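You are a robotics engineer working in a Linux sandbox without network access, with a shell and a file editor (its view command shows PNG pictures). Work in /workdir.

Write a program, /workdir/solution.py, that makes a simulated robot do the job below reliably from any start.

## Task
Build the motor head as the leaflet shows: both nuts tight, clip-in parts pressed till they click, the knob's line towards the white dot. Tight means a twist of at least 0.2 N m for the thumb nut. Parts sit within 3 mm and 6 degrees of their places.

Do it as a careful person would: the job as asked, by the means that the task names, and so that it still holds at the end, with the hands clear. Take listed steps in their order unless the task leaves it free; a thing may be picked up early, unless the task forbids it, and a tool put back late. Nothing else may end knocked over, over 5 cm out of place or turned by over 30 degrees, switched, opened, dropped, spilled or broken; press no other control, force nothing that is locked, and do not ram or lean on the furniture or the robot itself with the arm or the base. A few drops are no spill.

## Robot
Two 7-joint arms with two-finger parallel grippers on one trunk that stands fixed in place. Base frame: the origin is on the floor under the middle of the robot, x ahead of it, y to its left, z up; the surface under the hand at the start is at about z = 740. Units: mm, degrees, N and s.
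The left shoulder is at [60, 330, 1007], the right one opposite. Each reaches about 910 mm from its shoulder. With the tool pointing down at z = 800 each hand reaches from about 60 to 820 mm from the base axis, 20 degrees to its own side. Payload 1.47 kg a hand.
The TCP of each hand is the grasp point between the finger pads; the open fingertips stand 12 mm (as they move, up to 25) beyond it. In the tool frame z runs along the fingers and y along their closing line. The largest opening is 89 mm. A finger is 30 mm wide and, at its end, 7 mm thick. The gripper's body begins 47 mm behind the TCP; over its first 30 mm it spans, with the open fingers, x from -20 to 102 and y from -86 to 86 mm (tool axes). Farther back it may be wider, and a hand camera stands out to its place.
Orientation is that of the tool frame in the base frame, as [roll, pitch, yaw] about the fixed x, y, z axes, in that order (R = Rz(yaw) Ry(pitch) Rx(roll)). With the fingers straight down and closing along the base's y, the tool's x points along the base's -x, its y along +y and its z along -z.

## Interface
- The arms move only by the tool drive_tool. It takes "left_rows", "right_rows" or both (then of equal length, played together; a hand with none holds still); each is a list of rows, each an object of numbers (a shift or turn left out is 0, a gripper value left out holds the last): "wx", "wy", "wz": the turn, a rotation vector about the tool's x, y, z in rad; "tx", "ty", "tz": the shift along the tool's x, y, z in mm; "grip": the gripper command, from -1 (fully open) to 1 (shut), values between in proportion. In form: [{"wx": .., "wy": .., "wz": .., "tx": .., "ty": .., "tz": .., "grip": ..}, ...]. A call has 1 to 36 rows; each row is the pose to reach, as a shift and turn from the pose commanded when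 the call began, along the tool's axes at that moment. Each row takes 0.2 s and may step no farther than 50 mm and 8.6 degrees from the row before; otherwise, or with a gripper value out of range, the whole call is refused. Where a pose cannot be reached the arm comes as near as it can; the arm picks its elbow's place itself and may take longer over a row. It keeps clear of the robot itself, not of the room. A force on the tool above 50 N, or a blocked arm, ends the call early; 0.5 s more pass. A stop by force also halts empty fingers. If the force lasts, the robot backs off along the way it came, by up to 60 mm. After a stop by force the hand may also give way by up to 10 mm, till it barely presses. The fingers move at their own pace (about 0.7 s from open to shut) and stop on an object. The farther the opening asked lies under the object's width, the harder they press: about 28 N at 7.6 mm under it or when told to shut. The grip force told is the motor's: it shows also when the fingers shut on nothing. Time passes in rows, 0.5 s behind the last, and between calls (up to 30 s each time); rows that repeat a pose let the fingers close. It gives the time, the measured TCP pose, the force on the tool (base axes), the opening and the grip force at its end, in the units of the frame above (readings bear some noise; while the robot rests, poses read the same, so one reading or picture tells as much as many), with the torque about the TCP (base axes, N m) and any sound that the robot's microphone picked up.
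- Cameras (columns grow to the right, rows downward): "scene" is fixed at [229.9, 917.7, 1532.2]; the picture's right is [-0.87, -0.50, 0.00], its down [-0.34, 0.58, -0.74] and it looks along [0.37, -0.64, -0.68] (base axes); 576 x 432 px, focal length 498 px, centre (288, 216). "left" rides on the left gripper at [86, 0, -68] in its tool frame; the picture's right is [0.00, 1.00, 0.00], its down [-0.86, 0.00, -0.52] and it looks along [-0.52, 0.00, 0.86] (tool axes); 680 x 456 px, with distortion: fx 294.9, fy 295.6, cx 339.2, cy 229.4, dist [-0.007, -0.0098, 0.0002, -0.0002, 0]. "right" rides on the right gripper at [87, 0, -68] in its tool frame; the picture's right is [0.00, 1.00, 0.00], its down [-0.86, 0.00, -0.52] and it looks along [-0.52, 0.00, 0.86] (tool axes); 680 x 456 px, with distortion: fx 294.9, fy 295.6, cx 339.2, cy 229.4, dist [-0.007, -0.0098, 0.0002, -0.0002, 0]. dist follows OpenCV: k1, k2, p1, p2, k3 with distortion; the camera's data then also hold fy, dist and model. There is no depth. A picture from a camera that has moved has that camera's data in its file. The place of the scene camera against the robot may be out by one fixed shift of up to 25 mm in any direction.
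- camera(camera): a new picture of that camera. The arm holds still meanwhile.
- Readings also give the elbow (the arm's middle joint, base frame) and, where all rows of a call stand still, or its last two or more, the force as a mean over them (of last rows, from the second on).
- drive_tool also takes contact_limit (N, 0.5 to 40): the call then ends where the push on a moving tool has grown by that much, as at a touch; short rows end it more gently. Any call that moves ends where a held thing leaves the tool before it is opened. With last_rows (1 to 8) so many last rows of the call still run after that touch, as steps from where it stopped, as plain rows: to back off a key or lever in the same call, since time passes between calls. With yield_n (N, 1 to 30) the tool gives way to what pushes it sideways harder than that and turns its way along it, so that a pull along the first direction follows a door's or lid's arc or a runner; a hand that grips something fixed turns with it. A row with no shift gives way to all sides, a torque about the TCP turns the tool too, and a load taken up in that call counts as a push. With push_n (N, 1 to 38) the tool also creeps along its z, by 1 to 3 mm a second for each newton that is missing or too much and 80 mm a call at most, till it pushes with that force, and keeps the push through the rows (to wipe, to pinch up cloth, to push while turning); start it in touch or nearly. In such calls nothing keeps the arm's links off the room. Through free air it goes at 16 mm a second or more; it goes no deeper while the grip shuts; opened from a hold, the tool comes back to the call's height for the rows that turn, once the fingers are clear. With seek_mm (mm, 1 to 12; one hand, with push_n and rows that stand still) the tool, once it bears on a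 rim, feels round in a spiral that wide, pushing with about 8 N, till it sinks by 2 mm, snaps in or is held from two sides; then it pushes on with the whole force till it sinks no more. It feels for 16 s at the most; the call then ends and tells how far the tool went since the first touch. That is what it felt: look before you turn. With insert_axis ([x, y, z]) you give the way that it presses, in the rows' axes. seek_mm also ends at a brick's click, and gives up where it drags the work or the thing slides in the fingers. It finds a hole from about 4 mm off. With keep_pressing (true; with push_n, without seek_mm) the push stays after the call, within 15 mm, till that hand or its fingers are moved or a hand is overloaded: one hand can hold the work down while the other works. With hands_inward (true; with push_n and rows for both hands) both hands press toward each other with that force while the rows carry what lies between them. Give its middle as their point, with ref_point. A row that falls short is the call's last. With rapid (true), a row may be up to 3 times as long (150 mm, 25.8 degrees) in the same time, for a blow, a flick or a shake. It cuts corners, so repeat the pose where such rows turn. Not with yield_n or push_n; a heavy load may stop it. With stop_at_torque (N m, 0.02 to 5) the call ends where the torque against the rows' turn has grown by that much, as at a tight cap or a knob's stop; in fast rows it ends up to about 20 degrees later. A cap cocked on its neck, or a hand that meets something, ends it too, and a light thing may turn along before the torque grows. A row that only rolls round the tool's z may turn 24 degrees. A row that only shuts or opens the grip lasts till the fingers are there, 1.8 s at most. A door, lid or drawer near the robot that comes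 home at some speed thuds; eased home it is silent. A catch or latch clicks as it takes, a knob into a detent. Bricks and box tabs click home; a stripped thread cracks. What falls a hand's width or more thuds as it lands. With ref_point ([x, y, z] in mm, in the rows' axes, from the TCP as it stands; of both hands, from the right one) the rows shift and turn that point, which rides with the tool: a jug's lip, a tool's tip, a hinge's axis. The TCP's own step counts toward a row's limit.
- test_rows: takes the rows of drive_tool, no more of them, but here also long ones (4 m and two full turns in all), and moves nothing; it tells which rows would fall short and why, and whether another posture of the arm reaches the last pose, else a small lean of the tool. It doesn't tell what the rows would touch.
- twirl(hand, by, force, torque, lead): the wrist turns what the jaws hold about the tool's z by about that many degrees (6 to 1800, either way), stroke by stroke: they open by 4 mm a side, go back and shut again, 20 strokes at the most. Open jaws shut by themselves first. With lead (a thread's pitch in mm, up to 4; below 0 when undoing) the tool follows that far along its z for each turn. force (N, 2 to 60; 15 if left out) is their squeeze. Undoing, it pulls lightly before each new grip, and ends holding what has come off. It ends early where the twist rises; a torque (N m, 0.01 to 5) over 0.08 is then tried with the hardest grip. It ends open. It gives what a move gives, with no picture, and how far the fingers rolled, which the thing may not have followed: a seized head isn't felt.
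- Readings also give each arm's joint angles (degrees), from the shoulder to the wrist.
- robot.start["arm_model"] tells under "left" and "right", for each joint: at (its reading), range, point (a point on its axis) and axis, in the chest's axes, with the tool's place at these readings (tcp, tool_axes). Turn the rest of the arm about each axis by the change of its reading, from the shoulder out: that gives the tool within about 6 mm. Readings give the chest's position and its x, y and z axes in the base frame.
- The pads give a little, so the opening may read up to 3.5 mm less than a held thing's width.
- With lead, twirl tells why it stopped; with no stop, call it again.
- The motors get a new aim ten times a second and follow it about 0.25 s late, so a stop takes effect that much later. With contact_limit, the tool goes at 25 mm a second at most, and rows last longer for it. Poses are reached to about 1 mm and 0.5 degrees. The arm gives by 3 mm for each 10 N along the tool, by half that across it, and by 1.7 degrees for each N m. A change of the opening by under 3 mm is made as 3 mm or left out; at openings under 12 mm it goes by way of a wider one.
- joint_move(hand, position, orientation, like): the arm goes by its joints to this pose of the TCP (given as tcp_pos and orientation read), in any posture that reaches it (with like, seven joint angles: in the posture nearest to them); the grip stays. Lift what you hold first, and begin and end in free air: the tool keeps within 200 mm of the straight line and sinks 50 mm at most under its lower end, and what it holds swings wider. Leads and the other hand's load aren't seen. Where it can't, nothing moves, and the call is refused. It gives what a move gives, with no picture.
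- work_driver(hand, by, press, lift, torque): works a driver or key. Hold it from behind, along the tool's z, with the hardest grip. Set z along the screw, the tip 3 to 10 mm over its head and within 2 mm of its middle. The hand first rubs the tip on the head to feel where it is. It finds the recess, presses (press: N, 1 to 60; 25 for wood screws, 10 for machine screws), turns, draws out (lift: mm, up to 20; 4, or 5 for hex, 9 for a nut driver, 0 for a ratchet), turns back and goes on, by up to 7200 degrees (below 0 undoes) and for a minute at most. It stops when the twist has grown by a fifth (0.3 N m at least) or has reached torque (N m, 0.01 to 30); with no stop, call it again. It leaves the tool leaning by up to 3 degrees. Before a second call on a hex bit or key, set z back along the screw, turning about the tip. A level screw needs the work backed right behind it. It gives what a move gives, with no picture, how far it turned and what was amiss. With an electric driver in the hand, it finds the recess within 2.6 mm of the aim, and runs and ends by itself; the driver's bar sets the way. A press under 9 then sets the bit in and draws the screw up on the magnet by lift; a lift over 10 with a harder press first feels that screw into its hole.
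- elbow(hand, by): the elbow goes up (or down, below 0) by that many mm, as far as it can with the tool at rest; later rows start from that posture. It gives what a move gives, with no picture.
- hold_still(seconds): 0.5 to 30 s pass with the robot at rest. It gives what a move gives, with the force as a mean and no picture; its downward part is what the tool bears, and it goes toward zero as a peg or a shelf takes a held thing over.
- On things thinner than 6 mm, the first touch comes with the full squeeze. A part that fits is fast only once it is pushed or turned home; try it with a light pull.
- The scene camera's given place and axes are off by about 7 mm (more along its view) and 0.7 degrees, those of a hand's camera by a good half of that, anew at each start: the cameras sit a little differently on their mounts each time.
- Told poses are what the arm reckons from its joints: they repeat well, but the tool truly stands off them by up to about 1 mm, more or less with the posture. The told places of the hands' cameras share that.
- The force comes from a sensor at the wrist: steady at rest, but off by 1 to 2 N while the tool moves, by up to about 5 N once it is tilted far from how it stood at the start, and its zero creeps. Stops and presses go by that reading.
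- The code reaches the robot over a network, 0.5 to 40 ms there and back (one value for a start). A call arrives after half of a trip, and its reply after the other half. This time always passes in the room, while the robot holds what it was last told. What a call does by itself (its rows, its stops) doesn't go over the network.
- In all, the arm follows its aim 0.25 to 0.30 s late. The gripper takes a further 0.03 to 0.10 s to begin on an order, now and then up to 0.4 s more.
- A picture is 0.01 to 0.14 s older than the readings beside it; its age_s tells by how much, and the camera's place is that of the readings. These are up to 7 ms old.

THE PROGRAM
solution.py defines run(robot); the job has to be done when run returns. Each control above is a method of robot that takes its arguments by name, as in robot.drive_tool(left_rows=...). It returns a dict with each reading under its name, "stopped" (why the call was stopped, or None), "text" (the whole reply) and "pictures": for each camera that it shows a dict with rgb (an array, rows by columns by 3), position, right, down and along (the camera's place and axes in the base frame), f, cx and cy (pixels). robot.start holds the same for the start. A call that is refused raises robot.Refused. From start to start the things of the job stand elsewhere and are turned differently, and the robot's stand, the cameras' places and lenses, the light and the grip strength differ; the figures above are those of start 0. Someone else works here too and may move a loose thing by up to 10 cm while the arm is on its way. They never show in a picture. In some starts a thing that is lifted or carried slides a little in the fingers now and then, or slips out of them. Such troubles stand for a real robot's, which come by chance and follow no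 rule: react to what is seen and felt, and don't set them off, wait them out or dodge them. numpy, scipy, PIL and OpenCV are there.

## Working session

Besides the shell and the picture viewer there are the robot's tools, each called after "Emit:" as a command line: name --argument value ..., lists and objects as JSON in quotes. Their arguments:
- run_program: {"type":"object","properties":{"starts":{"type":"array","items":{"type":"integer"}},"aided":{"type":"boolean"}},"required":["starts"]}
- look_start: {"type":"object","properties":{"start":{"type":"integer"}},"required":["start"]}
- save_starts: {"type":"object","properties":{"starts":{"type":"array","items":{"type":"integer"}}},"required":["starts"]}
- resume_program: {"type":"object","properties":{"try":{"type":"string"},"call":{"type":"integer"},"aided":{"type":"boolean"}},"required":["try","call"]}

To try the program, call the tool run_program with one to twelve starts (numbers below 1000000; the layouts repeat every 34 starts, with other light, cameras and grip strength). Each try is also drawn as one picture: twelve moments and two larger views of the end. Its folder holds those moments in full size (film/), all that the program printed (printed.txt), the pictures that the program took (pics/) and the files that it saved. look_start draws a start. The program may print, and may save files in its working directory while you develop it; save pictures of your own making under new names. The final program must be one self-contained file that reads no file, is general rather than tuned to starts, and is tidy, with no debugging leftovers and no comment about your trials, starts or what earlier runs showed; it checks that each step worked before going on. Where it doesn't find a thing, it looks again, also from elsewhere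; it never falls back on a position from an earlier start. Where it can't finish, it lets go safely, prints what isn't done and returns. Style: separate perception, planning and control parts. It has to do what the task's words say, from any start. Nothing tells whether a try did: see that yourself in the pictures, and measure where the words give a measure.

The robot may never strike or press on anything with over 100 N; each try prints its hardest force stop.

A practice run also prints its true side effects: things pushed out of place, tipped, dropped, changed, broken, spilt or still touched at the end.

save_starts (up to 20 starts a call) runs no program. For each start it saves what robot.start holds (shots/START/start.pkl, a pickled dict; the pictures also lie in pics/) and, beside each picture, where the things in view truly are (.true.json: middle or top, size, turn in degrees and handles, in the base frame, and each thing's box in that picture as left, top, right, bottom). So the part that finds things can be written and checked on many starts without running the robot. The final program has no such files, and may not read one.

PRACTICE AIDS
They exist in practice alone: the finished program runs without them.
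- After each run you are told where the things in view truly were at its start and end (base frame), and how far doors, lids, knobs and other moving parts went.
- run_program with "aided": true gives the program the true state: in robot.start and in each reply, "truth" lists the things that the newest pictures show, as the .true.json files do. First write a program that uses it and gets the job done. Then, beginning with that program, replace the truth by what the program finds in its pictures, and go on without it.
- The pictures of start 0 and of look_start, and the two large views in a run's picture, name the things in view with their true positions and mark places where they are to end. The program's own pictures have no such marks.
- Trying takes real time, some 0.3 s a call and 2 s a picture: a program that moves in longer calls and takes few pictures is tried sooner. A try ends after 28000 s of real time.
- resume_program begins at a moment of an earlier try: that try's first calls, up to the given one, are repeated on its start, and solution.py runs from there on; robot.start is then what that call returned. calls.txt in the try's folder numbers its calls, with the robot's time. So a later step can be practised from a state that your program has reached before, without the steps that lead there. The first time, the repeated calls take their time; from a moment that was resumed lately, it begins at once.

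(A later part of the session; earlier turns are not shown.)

```bash
cd /workdir && ls && wc -l src/*.py devtail.py && cat /tmp/p1.txt /tmp/p2.txt; ps aux | grep t_plan | head
```

```text
base.py
build.py
cal.pkl
dev.py
devtail.py
ed.py
exp1.py
exp2.py
exp3.py
exp4.py
exph.py
fit12.pkl
kin.py
m.py
meas.py
mfit.py
pics
py
runs
shots
show.sh
solution.py
src
src_ctx4
start0
sweep.py
t_plan.py
t_survey.py
t_why.py
util.py
v
worlds
worlds_old
   277 src/10_geometry.py
   286 src/20_catalogue.py
   684 src/30_perception.py
   587 src/40_planning.py
   195 src/50_control.py
   274 src/60_job.py
    86 devtail.py
  2389 total
34 43s RESCUE cord post FAIL; post FAIL 7s; lens l30(0>90 w14) 4s
35 50s DRAG [-38.  17.] FAIL; board r5(15>15 w68) l9(30>60 w68) l0(0>0 w68) 4s; lens r39(0>90 w14 RACK) l13(30>30 w14) 15s
36 79s relay r4(15>15 w22) r9(60>30 w22) l4(15>15 w22) 11s; lens l5(0>0 w14) r22(0>90 w14) 19s; handle r24(60>30 w20) 1s
37 64s RESCUE cord post FAIL; post FAIL 8s; lens l46(0>90 w14 RACK) l7(0>0 w14) 17s
38 50s capacitor l26(60>30 w22) 2s; lens l32(0>90 w14) 4s
39 44s lens l25(0>90 w14) 4s
51 57s RESCUE pilot lens FAIL; lens FAIL 6s; handle r33(60>30 w20) 2s
52 54s handle l23(60>30 w20) 2s
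53 93s post l25(10>10 w45) l5(35>45 w25) 19s; relay l2(0>0 w22) l22(60>30 w22) 3s; lens l8(0>0 w14) r21(0>90 w14) 21s
54 65s RESCUE cord post FAIL; post FAIL 8s; lens handlel0(0>0 w26) r23(0>90 w14) 10s
55 62s DRAG [-37.  10.] ; post l25(15>75 w25) 6s; lens r5(0>0 w14) r22(0>90 w14) 20s
56 48s 
agent     3686  0.0  0.0   4320  2632 ?        S    22:19   0:00 grep t_plan
```

```bash
cd /workdir && cat src/10_geometry.py src/20_catalogue.py
```

```text
"""Builds the motor head of the leaflet with a two-armed robot.

Parts of this file: geometry, the catalogue of parts, perception, planning, control and the job.
Lengths are in mm, angles in degrees, forces in N; a pose is a 4 x 4 matrix.
"""
import copy
import functools
import itertools
import re
from dataclasses import dataclass, field

import cv2
import numpy as np
from scipy import ndimage
from scipy.spatial.transform import Rotation

# ======================================================================================
# Geometry
# ======================================================================================

X, Y, Z = np.eye(3)


def pose(rotation=np.eye(3), position=(0, 0, 0)):
    matrix = np.eye(4)
    matrix[:3, :3], matrix[:3, 3] = rotation, position
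    return matrix


def shift(x=0.0, y=0.0, z=0.0):
    return pose(position=(x, y, z))


def turn(axis, degrees):
    return pose(cv2.Rodrigues(np.radians(degrees) * np.asarray(axis, float))[0])


def inverse(matrix):
    return np.linalg.inv(matrix)


def moved(matrix, points):
    return np.asarray(points) @ matrix[:3, :3].T + matrix[:3, 3]


def unit(vectors):
    return vectors / np.maximum(np.linalg.norm(vectors, axis=-1, keepdims=True), 1e-9)


def dot(a, b):
    return np.einsum("...i,...i->...", a, b)


def rotation_vector(matrix):
    return Rotation.from_matrix(matrix[:3, :3]).as_rotvec()


def angle_between(a, b):
    cosine = (np.trace(a[:3, :3].T @ b[:3, :3]) - 1) / 2
    return float(np.degrees(np.arccos(np.clip(cosine, -1, 1))))


def distance(a, b):
    return float(np.linalg.norm(a[:3, 3] - b[:3, 3]))


def lean(matrix):
    """Angle between the pose's z axis and the vertical."""
    return float(np.degrees(np.arccos(np.clip(matrix[2, 2], -1, 1))))


def heading(vector):
    return float(np.degrees(np.arctan2(vector[1], vector[0])))


def between(a, b, share):
    """The pose a given share of the way from a to b."""
    spin = cv2.Rodrigues(rotation_vector(inverse(a) @ b) * share)[0]
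    return pose(a[:3, :3] @ spin, a[:3, 3] + share * (b[:3, 3] - a[:3, 3]))


def twisted(matrix, twist, centre):
    """Poses after small shifts and turns (rad) about centres, all in the outer frame."""
    change = np.tile(np.eye(4), twist.shape[:-1] + (1, 1))
    spin = Rotation.from_rotvec(twist[..., 3:].reshape(-1, 3)).as_matrix().reshape(twist.shape[:-1] + (3, 3))
    change[..., :3, :3], change[..., :3, 3] = spin, centre + twist[..., :3] - dot(spin, centre[..., None, :])
    return change @ matrix


class Solid:
    """An upright box or cylinder, which may be hollow. One of no height is a mark on a face."""

    def __init__(self, size, z, colour, at=(0, 0), hole=None, bevel=0.0, edges=True):
        self.round = np.isscalar(size)
        self.half = np.append(np.broadcast_to(size, 2), z[1] - z[0]) / 2
        self.centre = np.array([at[0], at[1], (z[0] + z[1]) / 2], float)
        self.hole = None if hole is None else np.broadcast_to(hole, 2) / 2
        self.colour, self.bevel, self.edges = colour, bevel, edges
        self.flat = z[1] == z[0]

    def _across(self, local, half):
        """Signed distance from an outline of this solid's kind, seen along z."""
        if self.round:
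            return np.hypot(local[..., 0], local[..., 1]) - half[0]
        a, b = np.abs(local[..., 0]) - half[0], np.abs(local[..., 1]) - half[1]
        return np.hypot(np.maximum(a, 0), np.maximum(b, 0)) + np.minimum(np.maximum(a, b), 0)

    def clearance(self, points):
        local = points - self.centre
        side = self._across(local, self.half)
        if self.hole is not None:
            side = np.maximum(side, -self._across(local, self.hole))
        end = np.abs(local[..., 2]) - self.half[2]
        return np.hypot(np.maximum(side, 0), np.maximum(end, 0)) + np.minimum(np.maximum(side, end), 0)

    def _span(self, start, ray, half):
        """Where rays enter and leave the endless prism over an outline."""
        if self.round:
            a = ray[:, 0] ** 2 + ray[:, 1] ** 2 + 1e-12
            b = (start[..., 0] * ray[:, 0] + start[..., 1] * ray[:, 1]) / a
            square = b * b - (start[..., 0] ** 2 + start[..., 1] ** 2 - half[0] ** 2) / a
            root = np.sqrt(np.maximum(square, 0))
            return -b - root, -b + root
        middle, reach = -start[..., :2] / ray[:, :2], half[:2] / np.abs(ray[:, :2])
        return (middle - reach).max(1), (middle + reach).min(1)

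    def hit(self, start, ray):
        """How far rays go till they meet this solid (inf where they miss it)."""
        start = start - self.centre
        near, far = self._span(start, ray, self.half)
        middle, reach = -start[..., 2] / ray[:, 2], max(self.half[2], 0.02) / np.abs(ray[:, 2])
        near = np.maximum(np.maximum(near, middle - reach), 0)
        far = np.minimum(far, middle + reach)
        if self.hole is not None:
            into, out = self._span(start, ray, self.hole)
            near = np.where((into <= near) & (near < out), out, near)
        return np.where(near < far, near, np.inf)

    def _outline(self, half, spacing):
        """Points along an outline, with their outward normals."""
        if self.round:
            count = max(12, int(2 * np.pi * half[0] / spacing))
            angles = (np.arange(count) + 0.5) * 2 * np.pi / count
            normals = np.stack([np.cos(angles), np.sin(angles), 0 * angles], 1)
            return normals * half[0], normals
        points, normals = [], []
        for normal, along, out, length in ((X, Y, half[0], half[1]), (Y, X, half[1], half[0])):
            for sign, step in itertools.product((1, -1), spread(length, spacing)):
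                points.append(sign * out * normal + step * along)
                normals.append(sign * normal)
        return np.array(points), np.array(normals)

    def edge_samples(self, spacing):
        """Rows of (point on the edge's core, the normals of its two faces, rounding radius)."""
        rows = []

        def add(points, first, second, radius):
            points, first, second = np.broadcast_arrays(points + self.centre, first, second)
            rows.append(np.c_[points, first, second, np.full(len(points), radius)])

        core = self.half - self.bevel
        points, normals = self._outline(core, spacing)
        for up in (1,) if self.flat else (1, -1):
            add(points + up * core[2] * Z, up * Z, normals, self.bevel)
            if self.hole is not None:
                inner, outward = self._outline(self.hole, spacing)
                add(inner + up * self.half[2] * Z, up * Z, -outward, 0.0)
        if not self.round and self.half[2] > 2:
            heights = spread(core[2], spacing)[:, None] * Z
            for a, b in itertools.product((1, -1), repeat=2):
                add(heights + core * (a, b, 0), a * X, b * Y, self.bevel)
        return np.vstack(rows)

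    def surface_samples(self, spacing):
        """Points spread over the faces, and their normals."""
        points, normals = [], []
        outlines = [(self.half, 1)] + ([(self.hole, -1)] if self.hole is not None else [])
        for half, sign in [] if self.flat else outlines:
            ring, outward = self._outline(half, spacing)
            for height in spread(self.half[2], spacing):
                points.append(ring + height * Z)
                normals.append(sign * outward)
        face = np.array([(x, y, 0) for x in spread(self.half[0], spacing) for y in spread(self.half[1], spacing)])
        if self.hole is not None:
            face = np.vstack([face[self._across(face, self.hole) > 0.5],
                              self._outline((self.hole + self.half[:2]) / 2, 2 * spacing)[0]])
        face = face[self._across(face, self.half) < 0]
        for up in (1,) if self.flat else (1, -1):
            points.append(face + up * self.half[2] * Z)
            normals.append(np.tile(up * Z, (len(face), 1)))
        return np.vstack(points) + self.centre, np.vstack(normals)

    def hull_points(self):
        """Corners of the solid's convex hull."""
        if self.round:
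            angles = np.arange(24) * np.pi / 12
            ring = np.stack([np.cos(angles), np.sin(angles), 0 * angles], 1) * self.half[0]
        else:
            ring = np.array([(1, 1, 0), (1, -1, 0), (-1, -1, 0), (-1, 1, 0)]) * self.half
        return np.vstack([ring + self.half[2] * Z, ring - self.half[2] * Z]) + self.centre


def spread(half, spacing):
    """Evenly spread values between -half and half."""
    count = max(1, int(round(2 * half / spacing)))
    return (np.arange(count) + 0.5) * 2 * half / count - half


class Shape:
    """A rigid union of solids, with points sampled on its edges and faces."""

    def __init__(self, solids, spacing=3.0):
        self.solids = solids
        self.bulk = [s for s in solids if not s.flat]
        self.hull = np.vstack([s.hull_points() for s in solids])
        self.low, self.high = self.hull.min(0), self.hull.max(0)
        self.centre = (self.low + self.high) / 2
        self.radius = float(np.linalg.norm(self.hull - self.centre, axis=1).max())
        edges, faces = [], []
        for index, solid in enumerate(solids):
            others = [s for s in self.bulk if s is not solid]
            if solid.edges:
                rows = solid.edge_samples(spacing)
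                first, second = rows[:, 3:6], rows[:, 6:9]
                corner = rows[:, :3] + rows[:, 9:] * (first + second)
                bare = self._outside(others, corner + 0.3 * (first - second))
                if not solid.flat:
                    bare &= self._outside(others, corner + 0.3 * (second - first))
                edges.append(np.c_[rows, np.full(len(rows), index)][bare])
            points, normals = solid.surface_samples(spacing)
            marks = [s for s in solids[index + 1:] if s.flat]
            bare = self._outside(others, points + 0.2 * normals) & self._outside(marks, points, 0.05)
            faces.append(np.c_[points, normals, np.full(len(points), index)][bare])
        self.edges = np.vstack(edges) if edges else np.zeros((0, 11))
        faces = np.vstack(faces)
        self.points, self.normals, self.owner = faces[:, :3], faces[:, 3:6], faces[:, 6].astype(int)
        self.spacing = spacing

    @staticmethod
    def _outside(solids, points, margin=0.0):
        free = np.ones(len(points), bool)
        for solid in solids:
            free &= solid.clearance(points) > margin
        return free

    def clearance(self, points):
        return np.min([solid.clearance(points) for solid in self.bulk], 0)

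    def hit(self, start, ray):
        ray = np.where(np.abs(ray) < 1e-9, 1e-9, ray)
        return np.min([solid.hit(start, ray) for solid in self.bulk], 0)

    def contours(self, eye):
        """The edges that face an eye: points, tangents, probes just off the solid, solid indices, outline flags."""
        core, first, second = self.edges[:, :3], self.edges[:, 3:6], self.edges[:, 6:9]
        radius, owner = self.edges[:, 9:10], self.edges[:, 10].astype(int)
        sight, tangent, middle = unit(eye - core), np.cross(first, second), unit(first + second)
        mark = np.array([s.flat for s in self.solids])[owner]
        front, other = dot(first, sight) > 0, dot(second, sight) > 0
        outline = (front != other) & ~mark
        grazing = unit(np.cross(tangent, sight))
        grazing *= np.sign(dot(grazing, middle))[:, None]
        normal = np.where(outline[:, None], grazing, middle)
        keep = (front | (other & ~mark)) & (np.abs(dot(tangent, sight)) < 0.95)
        probe = core + radius * (first + second) + 0.3 * middle
        parts = [[a[keep] for a in (core + radius * normal, tangent, probe, owner, outline)]]
        for index, solid in enumerate(self.solids):
            towards = (eye - solid.centre) * (1, 1, 0)
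            span = np.linalg.norm(towards)
            if solid.round and solid.edges and solid.half[2] > 1.5 and span > 1.2 * solid.half[0]:
                heights = spread(solid.half[2] - solid.bevel, self.spacing)[:, None] * Z
                for sign in (1, -1):
                    side = turn(Z, sign * np.degrees(np.arccos(solid.half[0] / span)))[:3, :3] @ towards / span
                    line = solid.centre + heights + side * solid.half[0]
                    parts.append([line, np.tile(Z, (len(line), 1)), line + 0.3 * side,
                                  np.full(len(line), index), np.ones(len(line), bool)])
        return [np.concatenate(column) for column in zip(*parts)]


# ======================================================================================
# Catalogue: what the things look like, how they may lie, where they are held and where they belong
# ======================================================================================

ORANGE, RED, YELLOW, GREEN, BLUE, NAVY, WHITE, GREY, SLATE, BLACK, TABLE, ANY, PRINT = range(13)
MIRROR = TABLE

TABLE_TOP, TABLE_WIDTH = 740.0, 1350.0
OPEN = 88.8
CLIP = dict(clips=True, push=45.0)

UPRIGHT, UPSIDE_DOWN = np.eye(4), turn(X, 180)
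ON_X_SIDE, ON_Y_SIDE = turn(Y, 90), turn(X, 90)


@dataclass(eq=False)
class Grip:
    """A place to hold a part: the pads close along an axis of the part, on a patch of its faces."""
    axis: np.ndarray
    width: float
    centre: tuple
    patch: tuple             # the patch's size across and along the part's z; a line on a round face
    penalty: float = 0.0
    headings: int = 1        # in how many directions about the part's z the same grip can be taken
    steepest: float = 180.0  # how far the tool may lean from the part's z


@dataclass(eq=False)
class Kind:
    """One kind of thing. Its frame has z along the way it is put in, and the origin at its foot."""
    name: str
    shape: Shape
    colour: int
    order: int = 1           # how often it looks the same in one turn about z; 0 if it is round
    rests: tuple = (UPRIGHT,)
    rare_rests: tuple = ()
    reversible: bool = False
    grips: tuple = ()
    entry: float = 0.0       # its way from the mouth of its place down to its seat
    squeeze: float = OPEN    # how far under its width the jaws are told to shut
    push: float = 0.0        # the most force with which the fingertips press it home; 0 if it is set down by hand
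    push_point: tuple = (0, 0)
    push_opening: int = 0    # of the fingers as they press
    clips: bool = False

    def resting(self, rest):
        """The pose in which it lies so on the table, with its middle over the origin."""
        centred = rest @ shift(*-self.shape.centre)
        return shift(z=TABLE_TOP - moved(centred, self.shape.hull)[:, 2].min()) @ centred

    def symmetries(self, steps=12):
        """The turns that leave it looking the same."""
        count = self.order or steps
        turns = [turn(Z, 360 * k / count) for k in range(count)]
        if self.reversible:
            turns += [t @ shift(z=self.shape.high[2]) @ UPSIDE_DOWN for t in turns]
        return turns


@dataclass(eq=False)
class Thing:
    kind: Kind
    pose: np.ndarray

    @property
    def centre(self):
        return moved(self.pose, self.kind.shape.centre)


def clearance(points, things, limit=30.0):
    """How far points are from the nearest of some things, up to a limit; below 0 inside one."""
    flat = points.reshape(-1, 3)
    nearest = np.full(len(flat), limit)
    low, high = flat.min(0) - limit, flat.max(0) + limit
    for thing in things:
        shape, centre = thing.kind.shape, thing.centre
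        if (centre + shape.radius > low).all() and (centre - shape.radius < high).all():
            local = moved(inverse(thing.pose), flat)
            near = (np.abs(local - shape.centre) < shape.high - shape.centre + limit).all(1)
            if near.any():
                nearest[near] = np.minimum(nearest[near], shape.clearance(local[near]))
    return nearest.reshape(points.shape[:-1])


def mirrored(make):
    return [make(1), make(-1)]


def mark(size, z, colour, at=(0, 0), **options):
    return Solid(size, (z, z), colour, at, **options)


DECK_FLOOR, WELL_FLOOR, COVER_TOP = 8.0, 12.0, 132.0

DECK = Kind("deck", Shape([
    Solid(241, (0, DECK_FLOOR), BLACK, edges=False),
    Solid(247, (7, 16), ORANGE, hole=241),
    Solid(139, (DECK_FLOOR, 30), BLACK, hole=133),
    Solid(133, (DECK_FLOOR, WELL_FLOOR), BLACK, edges=False),
    Solid(55.5, (WELL_FLOOR, 14.5), BLACK, hole=49.6),
    *mirrored(lambda s: Solid((29.4, 63.6), (DECK_FLOOR, 26), BLACK, (86 * s, 0), hole=(23.3, 57.6))),
    Solid((67.5, 23.3), (DECK_FLOOR, 18), BLACK, (0, -86), hole=(61.5, 17.5)),
    Solid((71.4, 27.3), (DECK_FLOOR, 26), BLACK, (0, 87), hole=(65.3, 21.3)),
    Solid(31, (DECK_FLOOR, 22), WHITE, (-62, -62), hole=24),
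    Solid((29.4, 29.4), (DECK_FLOOR, 18), WHITE, (62, -62), hole=(23.2, 23.2)),
    *mirrored(lambda s: Solid((36, 34), (0, 15), BLACK, (142 * s, 0), bevel=2)),
    *mirrored(lambda s: mark(11, 15, BLACK, (144 * s, 0))),
    *mirrored(lambda s: Solid(14, (DECK_FLOOR, 138), BLACK, (61 * s, 61))),
    *mirrored(lambda s: Solid(6, (138, 156), ANY, (61 * s, 61))),
], 4), BLACK)

COVER = Kind("cover", Shape([
    Solid(232, (0, 6), BLACK, edges=False),
    Solid(237, (6, 18), ORANGE),
    *[Solid(229 - 5.5 * k, (18 + 28 * k, 46 + 28 * k), BLACK, edges=False) for k in range(4)],
    Solid(210, (COVER_TOP - 2, COVER_TOP), BLACK),
    Solid(52, (COVER_TOP, 148.5), BLACK, hole=44),
    Solid(5.7, (COVER_TOP, 143), ANY, (44, -58)),
    mark((33, 40), COVER_TOP, ORANGE, (-42, -60), hole=(24, 31)),
    mark(5.4, COVER_TOP, WHITE, (44, -35)),
    mark(10.5, COVER_TOP, BLACK, (0, -78)),
    *mirrored(lambda s: mark(7.8, COVER_TOP, BLACK, (61 * s, 61))),
    *mirrored(lambda s: mark((15, 24), COVER_TOP, BLACK, (70 * s, 0))),
], 4), BLACK, grips=(Grip(Y, 52, (0, 0, 140.5), (0, 16), headings=24, steepest=30),), entry=18)

RACK = Kind("rack", Shape([
    Solid((200, 40), (0, 22), SLATE, bevel=1.5),
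    Solid((226, 30), (0, 3), ANY, edges=False),
    *[mark(size, 22, BLACK, (x, 0)) for size, x in ((11, -84), (11, -27), (10.2, 25), ((23.3, 30.4), 77))],
]), SLATE)

LEAFLET = Kind("leaflet", Shape([Solid((420, 301), (-3, 0), PRINT)], 10), WHITE, rests=(turn(X, 60),))

LEAFLET_FOOT = Kind("leaflet's foot", Shape([Solid((430, 200), (0, 3), PRINT, (0, 92))], 20), WHITE)
FOOT_UNDER_LEAFLET = shift(y=-150.5) @ turn(X, -60)

POST = Kind("cord post", Shape([
    Solid(9.4, (0, 13), ORANGE, bevel=1), Solid(15.7, (13, 39), ORANGE), Solid(25, (39, 45), ORANGE, bevel=2),
], 2), ORANGE, order=0, rests=(turn(Y, 80),), rare_rests=(UPSIDE_DOWN,),
    grips=(Grip(Y, 25, (0, 0, 42), (0, 5)), Grip(Z, 45, (0, 0, 22.5), (6, 6), 6)), entry=13, **CLIP)

BOARD = Kind("speed board", Shape([
    Solid((60, 16), (0, 10.5), BLACK, bevel=1), Solid((68, 2), (10.5, 56), GREEN, (0, 3)),
    Solid((26, 10), (20, 50), ANY, (15, -3)), Solid((19, 7), (41, 51), YELLOW, (-18, -1.5)),
]), GREEN, rests=(UPRIGHT, ON_Y_SIDE), rare_rests=(turn(X, -95),),
    grips=(Grip(X, 68, (0, 3, 34), (2, 44)), Grip(Z, 56, (0, 3, 28), (2, 56), 6)),
    entry=10, push_point=(0, 3), **CLIP)

CAPACITOR = Kind("capacitor", Shape([
    Solid(22, (0, 46), NAVY, bevel=1), mark(19, 46, WHITE),
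], 2), NAVY, order=0, rests=(UPRIGHT, ON_X_SIDE), rare_rests=(UPSIDE_DOWN,),
    grips=(Grip(Y, 22, (0, 0, 23), (0, 44)), Grip(Z, 46, (0, 0, 23), (14, 14), 3)), entry=14, **CLIP)

RELAY = Kind("relay", Shape([
    Solid((22, 22), (0, 30), YELLOW, bevel=1.5),
], 2), YELLOW, order=4, rests=(UPRIGHT, ON_X_SIDE), reversible=True,
    grips=(Grip(Y, 22, (0, 0, 15), (19, 27)), Grip(Z, 30, (0, 0, 15), (19, 19), 3)), entry=10, **CLIP)

SILENCER = Kind("silencer", Shape([
    Solid((22, 56), (0, 66), GREY, bevel=2),
]), GREY, order=2, rare_rests=(ON_X_SIDE, ON_Y_SIDE), reversible=True,
    grips=(Grip(X, 22, (0, 0, 33), (52, 62)), Grip(Y, 56, (0, 0, 33), (18, 62), 4)), entry=18,
    squeeze=6, push=6)

FILTER = Kind("exhaust filter", Shape([
    Solid((64, 20), (0, 60), GREEN, hole=None, bevel=1),
    Solid((52, 20.6), (6, 52), ANY, edges=False),
]), GREEN, order=2, rare_rests=(ON_X_SIDE, ON_Y_SIDE),
    grips=(Grip(Y, 20, (0, 0, 30), (60, 58)), Grip(X, 64, (0, 0, 30), (18, 58), 4)), entry=18,
    push=30)

GASKET = Kind("gasket", Shape([
    Solid(92, (0, 10), RED, hole=59, bevel=1),
]), RED, order=0, reversible=True, grips=(Grip(Y, 20.6, (0, 35.7, 5), (24, 9)),), entry=8, squeeze=6)

MOTOR = Kind("motor", Shape([
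    Solid(129.4, (0, 39), MIRROR), Solid(122.2, (39, 44.5), GREY),
    Solid((80, 44), (44.5, 78), SLATE, edges=False), Solid((62, 60), (44.5, 78), SLATE, edges=False),
    Solid(56, (78, 88), ANY, edges=False), Solid((118, 14), (78, 90), ANY, edges=False),
    Solid((95.5, 27), (88, 98), BLACK, bevel=1), *mirrored(lambda s: Solid(9, (98, 100), WHITE, (37 * s, 0))),
    Solid(29.6, (98, 112.5), ANY, bevel=0.8), mark(27, 112.5, WHITE, edges=False),
], 2.5), SLATE, order=2, grips=(Grip(Y, 60, (0, 0, 61), (30, 30), steepest=45),), entry=9, push=10)

MOUNT = Kind("motor mount", Shape([
    Solid(42, (0, 15), BLUE, hole=30.5, bevel=1),
], 2), BLUE, order=0, rare_rests=(ON_X_SIDE,), reversible=True,
    grips=(Grip(Y, 42, (0, 0, 7.5), (0, 14)),), entry=14.5, squeeze=2, push=30, push_opening=31)

NUT = Kind("thumb nut", Shape([
    Solid(13.7, (0, 7), ANY), Solid(27, (7, 18), WHITE, bevel=1), mark(6, 18, BLACK),
], 2), WHITE, order=0, rare_rests=(UPSIDE_DOWN,), grips=(Grip(Y, 27, (0, 0, 12.5), (0, 10)),), entry=16, push=3)

LAMP = Kind("pilot lens", Shape([
    Solid(8.6, (0, 11.7), BLACK, bevel=1), Solid(14, (11.7, 17), GREEN), Solid(14, (13, 22.3), GREEN, bevel=2.5),
], 1.5), GREEN, order=0, rests=(ON_X_SIDE,), rare_rests=(UPSIDE_DOWN,),
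    grips=(Grip(Y, 14, (0, 0, 16), (0, 8)), Grip(Z, 22.3, (0, 0, 11.2), (6, 6), 6)), entry=11.7, **CLIP)

ROCKER = Kind("rocker", Shape([
    Solid((21.5, 28.7), (0, 16.8), BLACK), Solid((26, 33), (16.8, 19), BLACK), Solid((18, 25), (19, 25), RED, bevel=1),
], 2), RED, order=2, rests=(UPRIGHT, turn(Y, 82), turn(X, 82)), rare_rests=(UPSIDE_DOWN,),
    grips=(Grip(X, 26, (0, 0, 18), (33, 2)), Grip(Y, 33, (0, 0, 18), (26, 2)), Grip(X, 18, (0, 0, 22), (23, 5), 2)),
    entry=14.5, **CLIP)

KNOB = Kind("knob", Shape([
    Solid(29, (0, 17.8), GREY, bevel=1.5), mark((3, 13), 17.8, WHITE, (0, 7)),
], 1.5), GREY, rare_rests=(UPSIDE_DOWN, ON_X_SIDE),
    grips=(Grip(Y, 29.7, (0, 0, 9), (0, 15), headings=24),), entry=10, **CLIP)

PAD = Kind("air filter pad", Shape([
    Solid(41, (0, 15), YELLOW, bevel=1.5),
], 2), YELLOW, order=0, rare_rests=(ON_X_SIDE,), reversible=True,
    grips=(Grip(Y, 41, (0, 0, 7.5), (0, 13)),), entry=16.5, squeeze=5, push=6)

CAP = Kind("vent cap", Shape([
    Solid(59, (0, 15), ORANGE, bevel=2), mark(6, 15, BLACK), mark(42, 15, ANY, hole=30, edges=False),
], 2.5), ORANGE, order=0, rare_rests=(UPSIDE_DOWN,), grips=(Grip(Y, 59, (0, 0, 7.5), (0, 13)),), entry=10, **CLIP)

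HANDLE = Kind("handle", Shape([
    Solid((160, 26), (49.5, 63.5), ORANGE, bevel=3),
    *mirrored(lambda s: Solid((20, 26), (8.6, 49.5), ORANGE, (70 * s, 0), bevel=2)),
    *mirrored(lambda s: Solid((13.4, 22), (0, 8.6), ORANGE, (70 * s, 0), bevel=1)),
]), ORANGE, order=2, rests=(UPRIGHT, ON_Y_SIDE), rare_rests=(UPSIDE_DOWN,),
    grips=(Grip(Y, 26, (0, 0, 56.5), (60, 9)), Grip(X, 20, (70, 0, 28), (22, 38), 10)), entry=8.6, **CLIP)

# Everything on the table. Of things alike in colour the larger come first, so that no small one is seen in a large one.
LANDMARKS = (LEAFLET, COVER, DECK, RACK, GASKET, HANDLE, FILTER, MOTOR)
SMALL_PARTS = (BOARD, SILENCER, SILENCER, CAP, PAD, MOUNT, RELAY, CAPACITOR, POST, POST, NUT, NUT, KNOB, ROCKER, LAMP)

# Places in the rack in which a part stands upright.
NESTS = ((POST, RACK, shift(-84, 0, 9)), (POST, RACK, shift(-27, 0, 9)),
         (LAMP, RACK, shift(25, 0, 10.3)), (ROCKER, RACK, shift(77, 0, 5.2)))

# The leaflet's steps in their order: the part, what it goes onto, and its seat in that thing's frame.
STEPS = (
    (POST, DECK, shift(-144, 0, 2)), (POST, DECK, shift(144, 0, 2)),
    (BOARD, DECK, shift(0, -86, DECK_FLOOR)),
    (CAPACITOR, DECK, shift(-62, -62, DECK_FLOOR)), (RELAY, DECK, shift(62, -62, DECK_FLOOR)),
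    (SILENCER, DECK, shift(-86, 0, DECK_FLOOR)), (SILENCER, DECK, shift(86, 0, DECK_FLOOR)),
    (FILTER, DECK, shift(0, 87, DECK_FLOOR)),
    (GASKET, DECK, shift(0, 0, WELL_FLOOR)),
    (MOTOR, DECK, shift(0, 0, WELL_FLOOR + 9.5)),
    (MOUNT, MOTOR, shift(0, 0, 98)),
    (COVER, DECK, shift(0, 0, DECK_FLOOR)),
    (NUT, COVER, shift(-61, 61, COVER_TOP)), (NUT, COVER, shift(61, 61, COVER_TOP)),
    (LAMP, COVER, shift(0, -78, COVER_TOP - 11.7)), (ROCKER, COVER, shift(-42, -60, COVER_TOP - 15)),
    (KNOB, COVER, shift(44, -58, COVER_TOP + 1)),
    (PAD, COVER, shift(0, 0, COVER_TOP)),
    (CAP, COVER, shift(0, 0, COVER_TOP + 6)),
    (HANDLE, COVER, shift(0, 0, COVER_TOP - 8.6)),
)


def fingertip(opening):
    """How far the fingertips stand beyond the TCP."""
    return np.sqrt(55.0 ** 2 - (opening / 2 - 9) ** 2) - 30.04


@functools.lru_cache(maxsize=None)
def hand_kind(opening):
    """The gripper, its camera and the wrist in the tool frame."""
    tip, side = fingertip(opening), opening / 2

    def finger(s):
        return [Solid((31, 7), (tip - 42, tip), BLACK, (0, s * (side + 3.5))),
                Solid((17, 12), (tip - 42, tip - 7), BLACK, (0, s * (side + 6)), edges=False),
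                Solid((28, 22), (tip - 58, tip - 34), BLACK, (0, s * (side + 8)), edges=False),
                Solid((28, side + 42), (tip - 85, tip - 52), BLACK, (0, s * (side + 42) / 2), edges=False)]
    return Kind("hand", Shape([
        *finger(1), *finger(-1),
        Solid((56, 100), (-80, -46), BLACK, edges=False), Solid((78, 100), (-150, -80), BLACK, edges=False),
        Solid((34, 38), (-132, -83), BLACK, (-46, 0), edges=False),
        Solid((46, 46), (-105, -60), BLACK, (90, 0), edges=False),
        Solid((70, 30), (-165, -105), BLACK, (65, 0), edges=False),
        Solid(96, (-290, -150), ANY, edges=False),
    ], 6), BLACK)


def fingertip_kind():
    """The ends of the open fingers, by which a hand's camera finds out how it sits."""
    tip, side = 11.45, OPEN / 2
    return Kind("fingertips", Shape([solid for s in (1, -1) for solid in (
        Solid((30.9, 5), (tip - 9, tip), BLACK, (0.6, s * (side + 4.5))),
        Solid((29.1, 2), (tip - 9, tip - 0.9), BLACK, (0.6, s * (side + 1))),
        Solid((30.9, 7), (tip - 39, tip - 9), BLACK, (0.6, s * (side + 3.5)), edges=False))], 1), BLACK)
```

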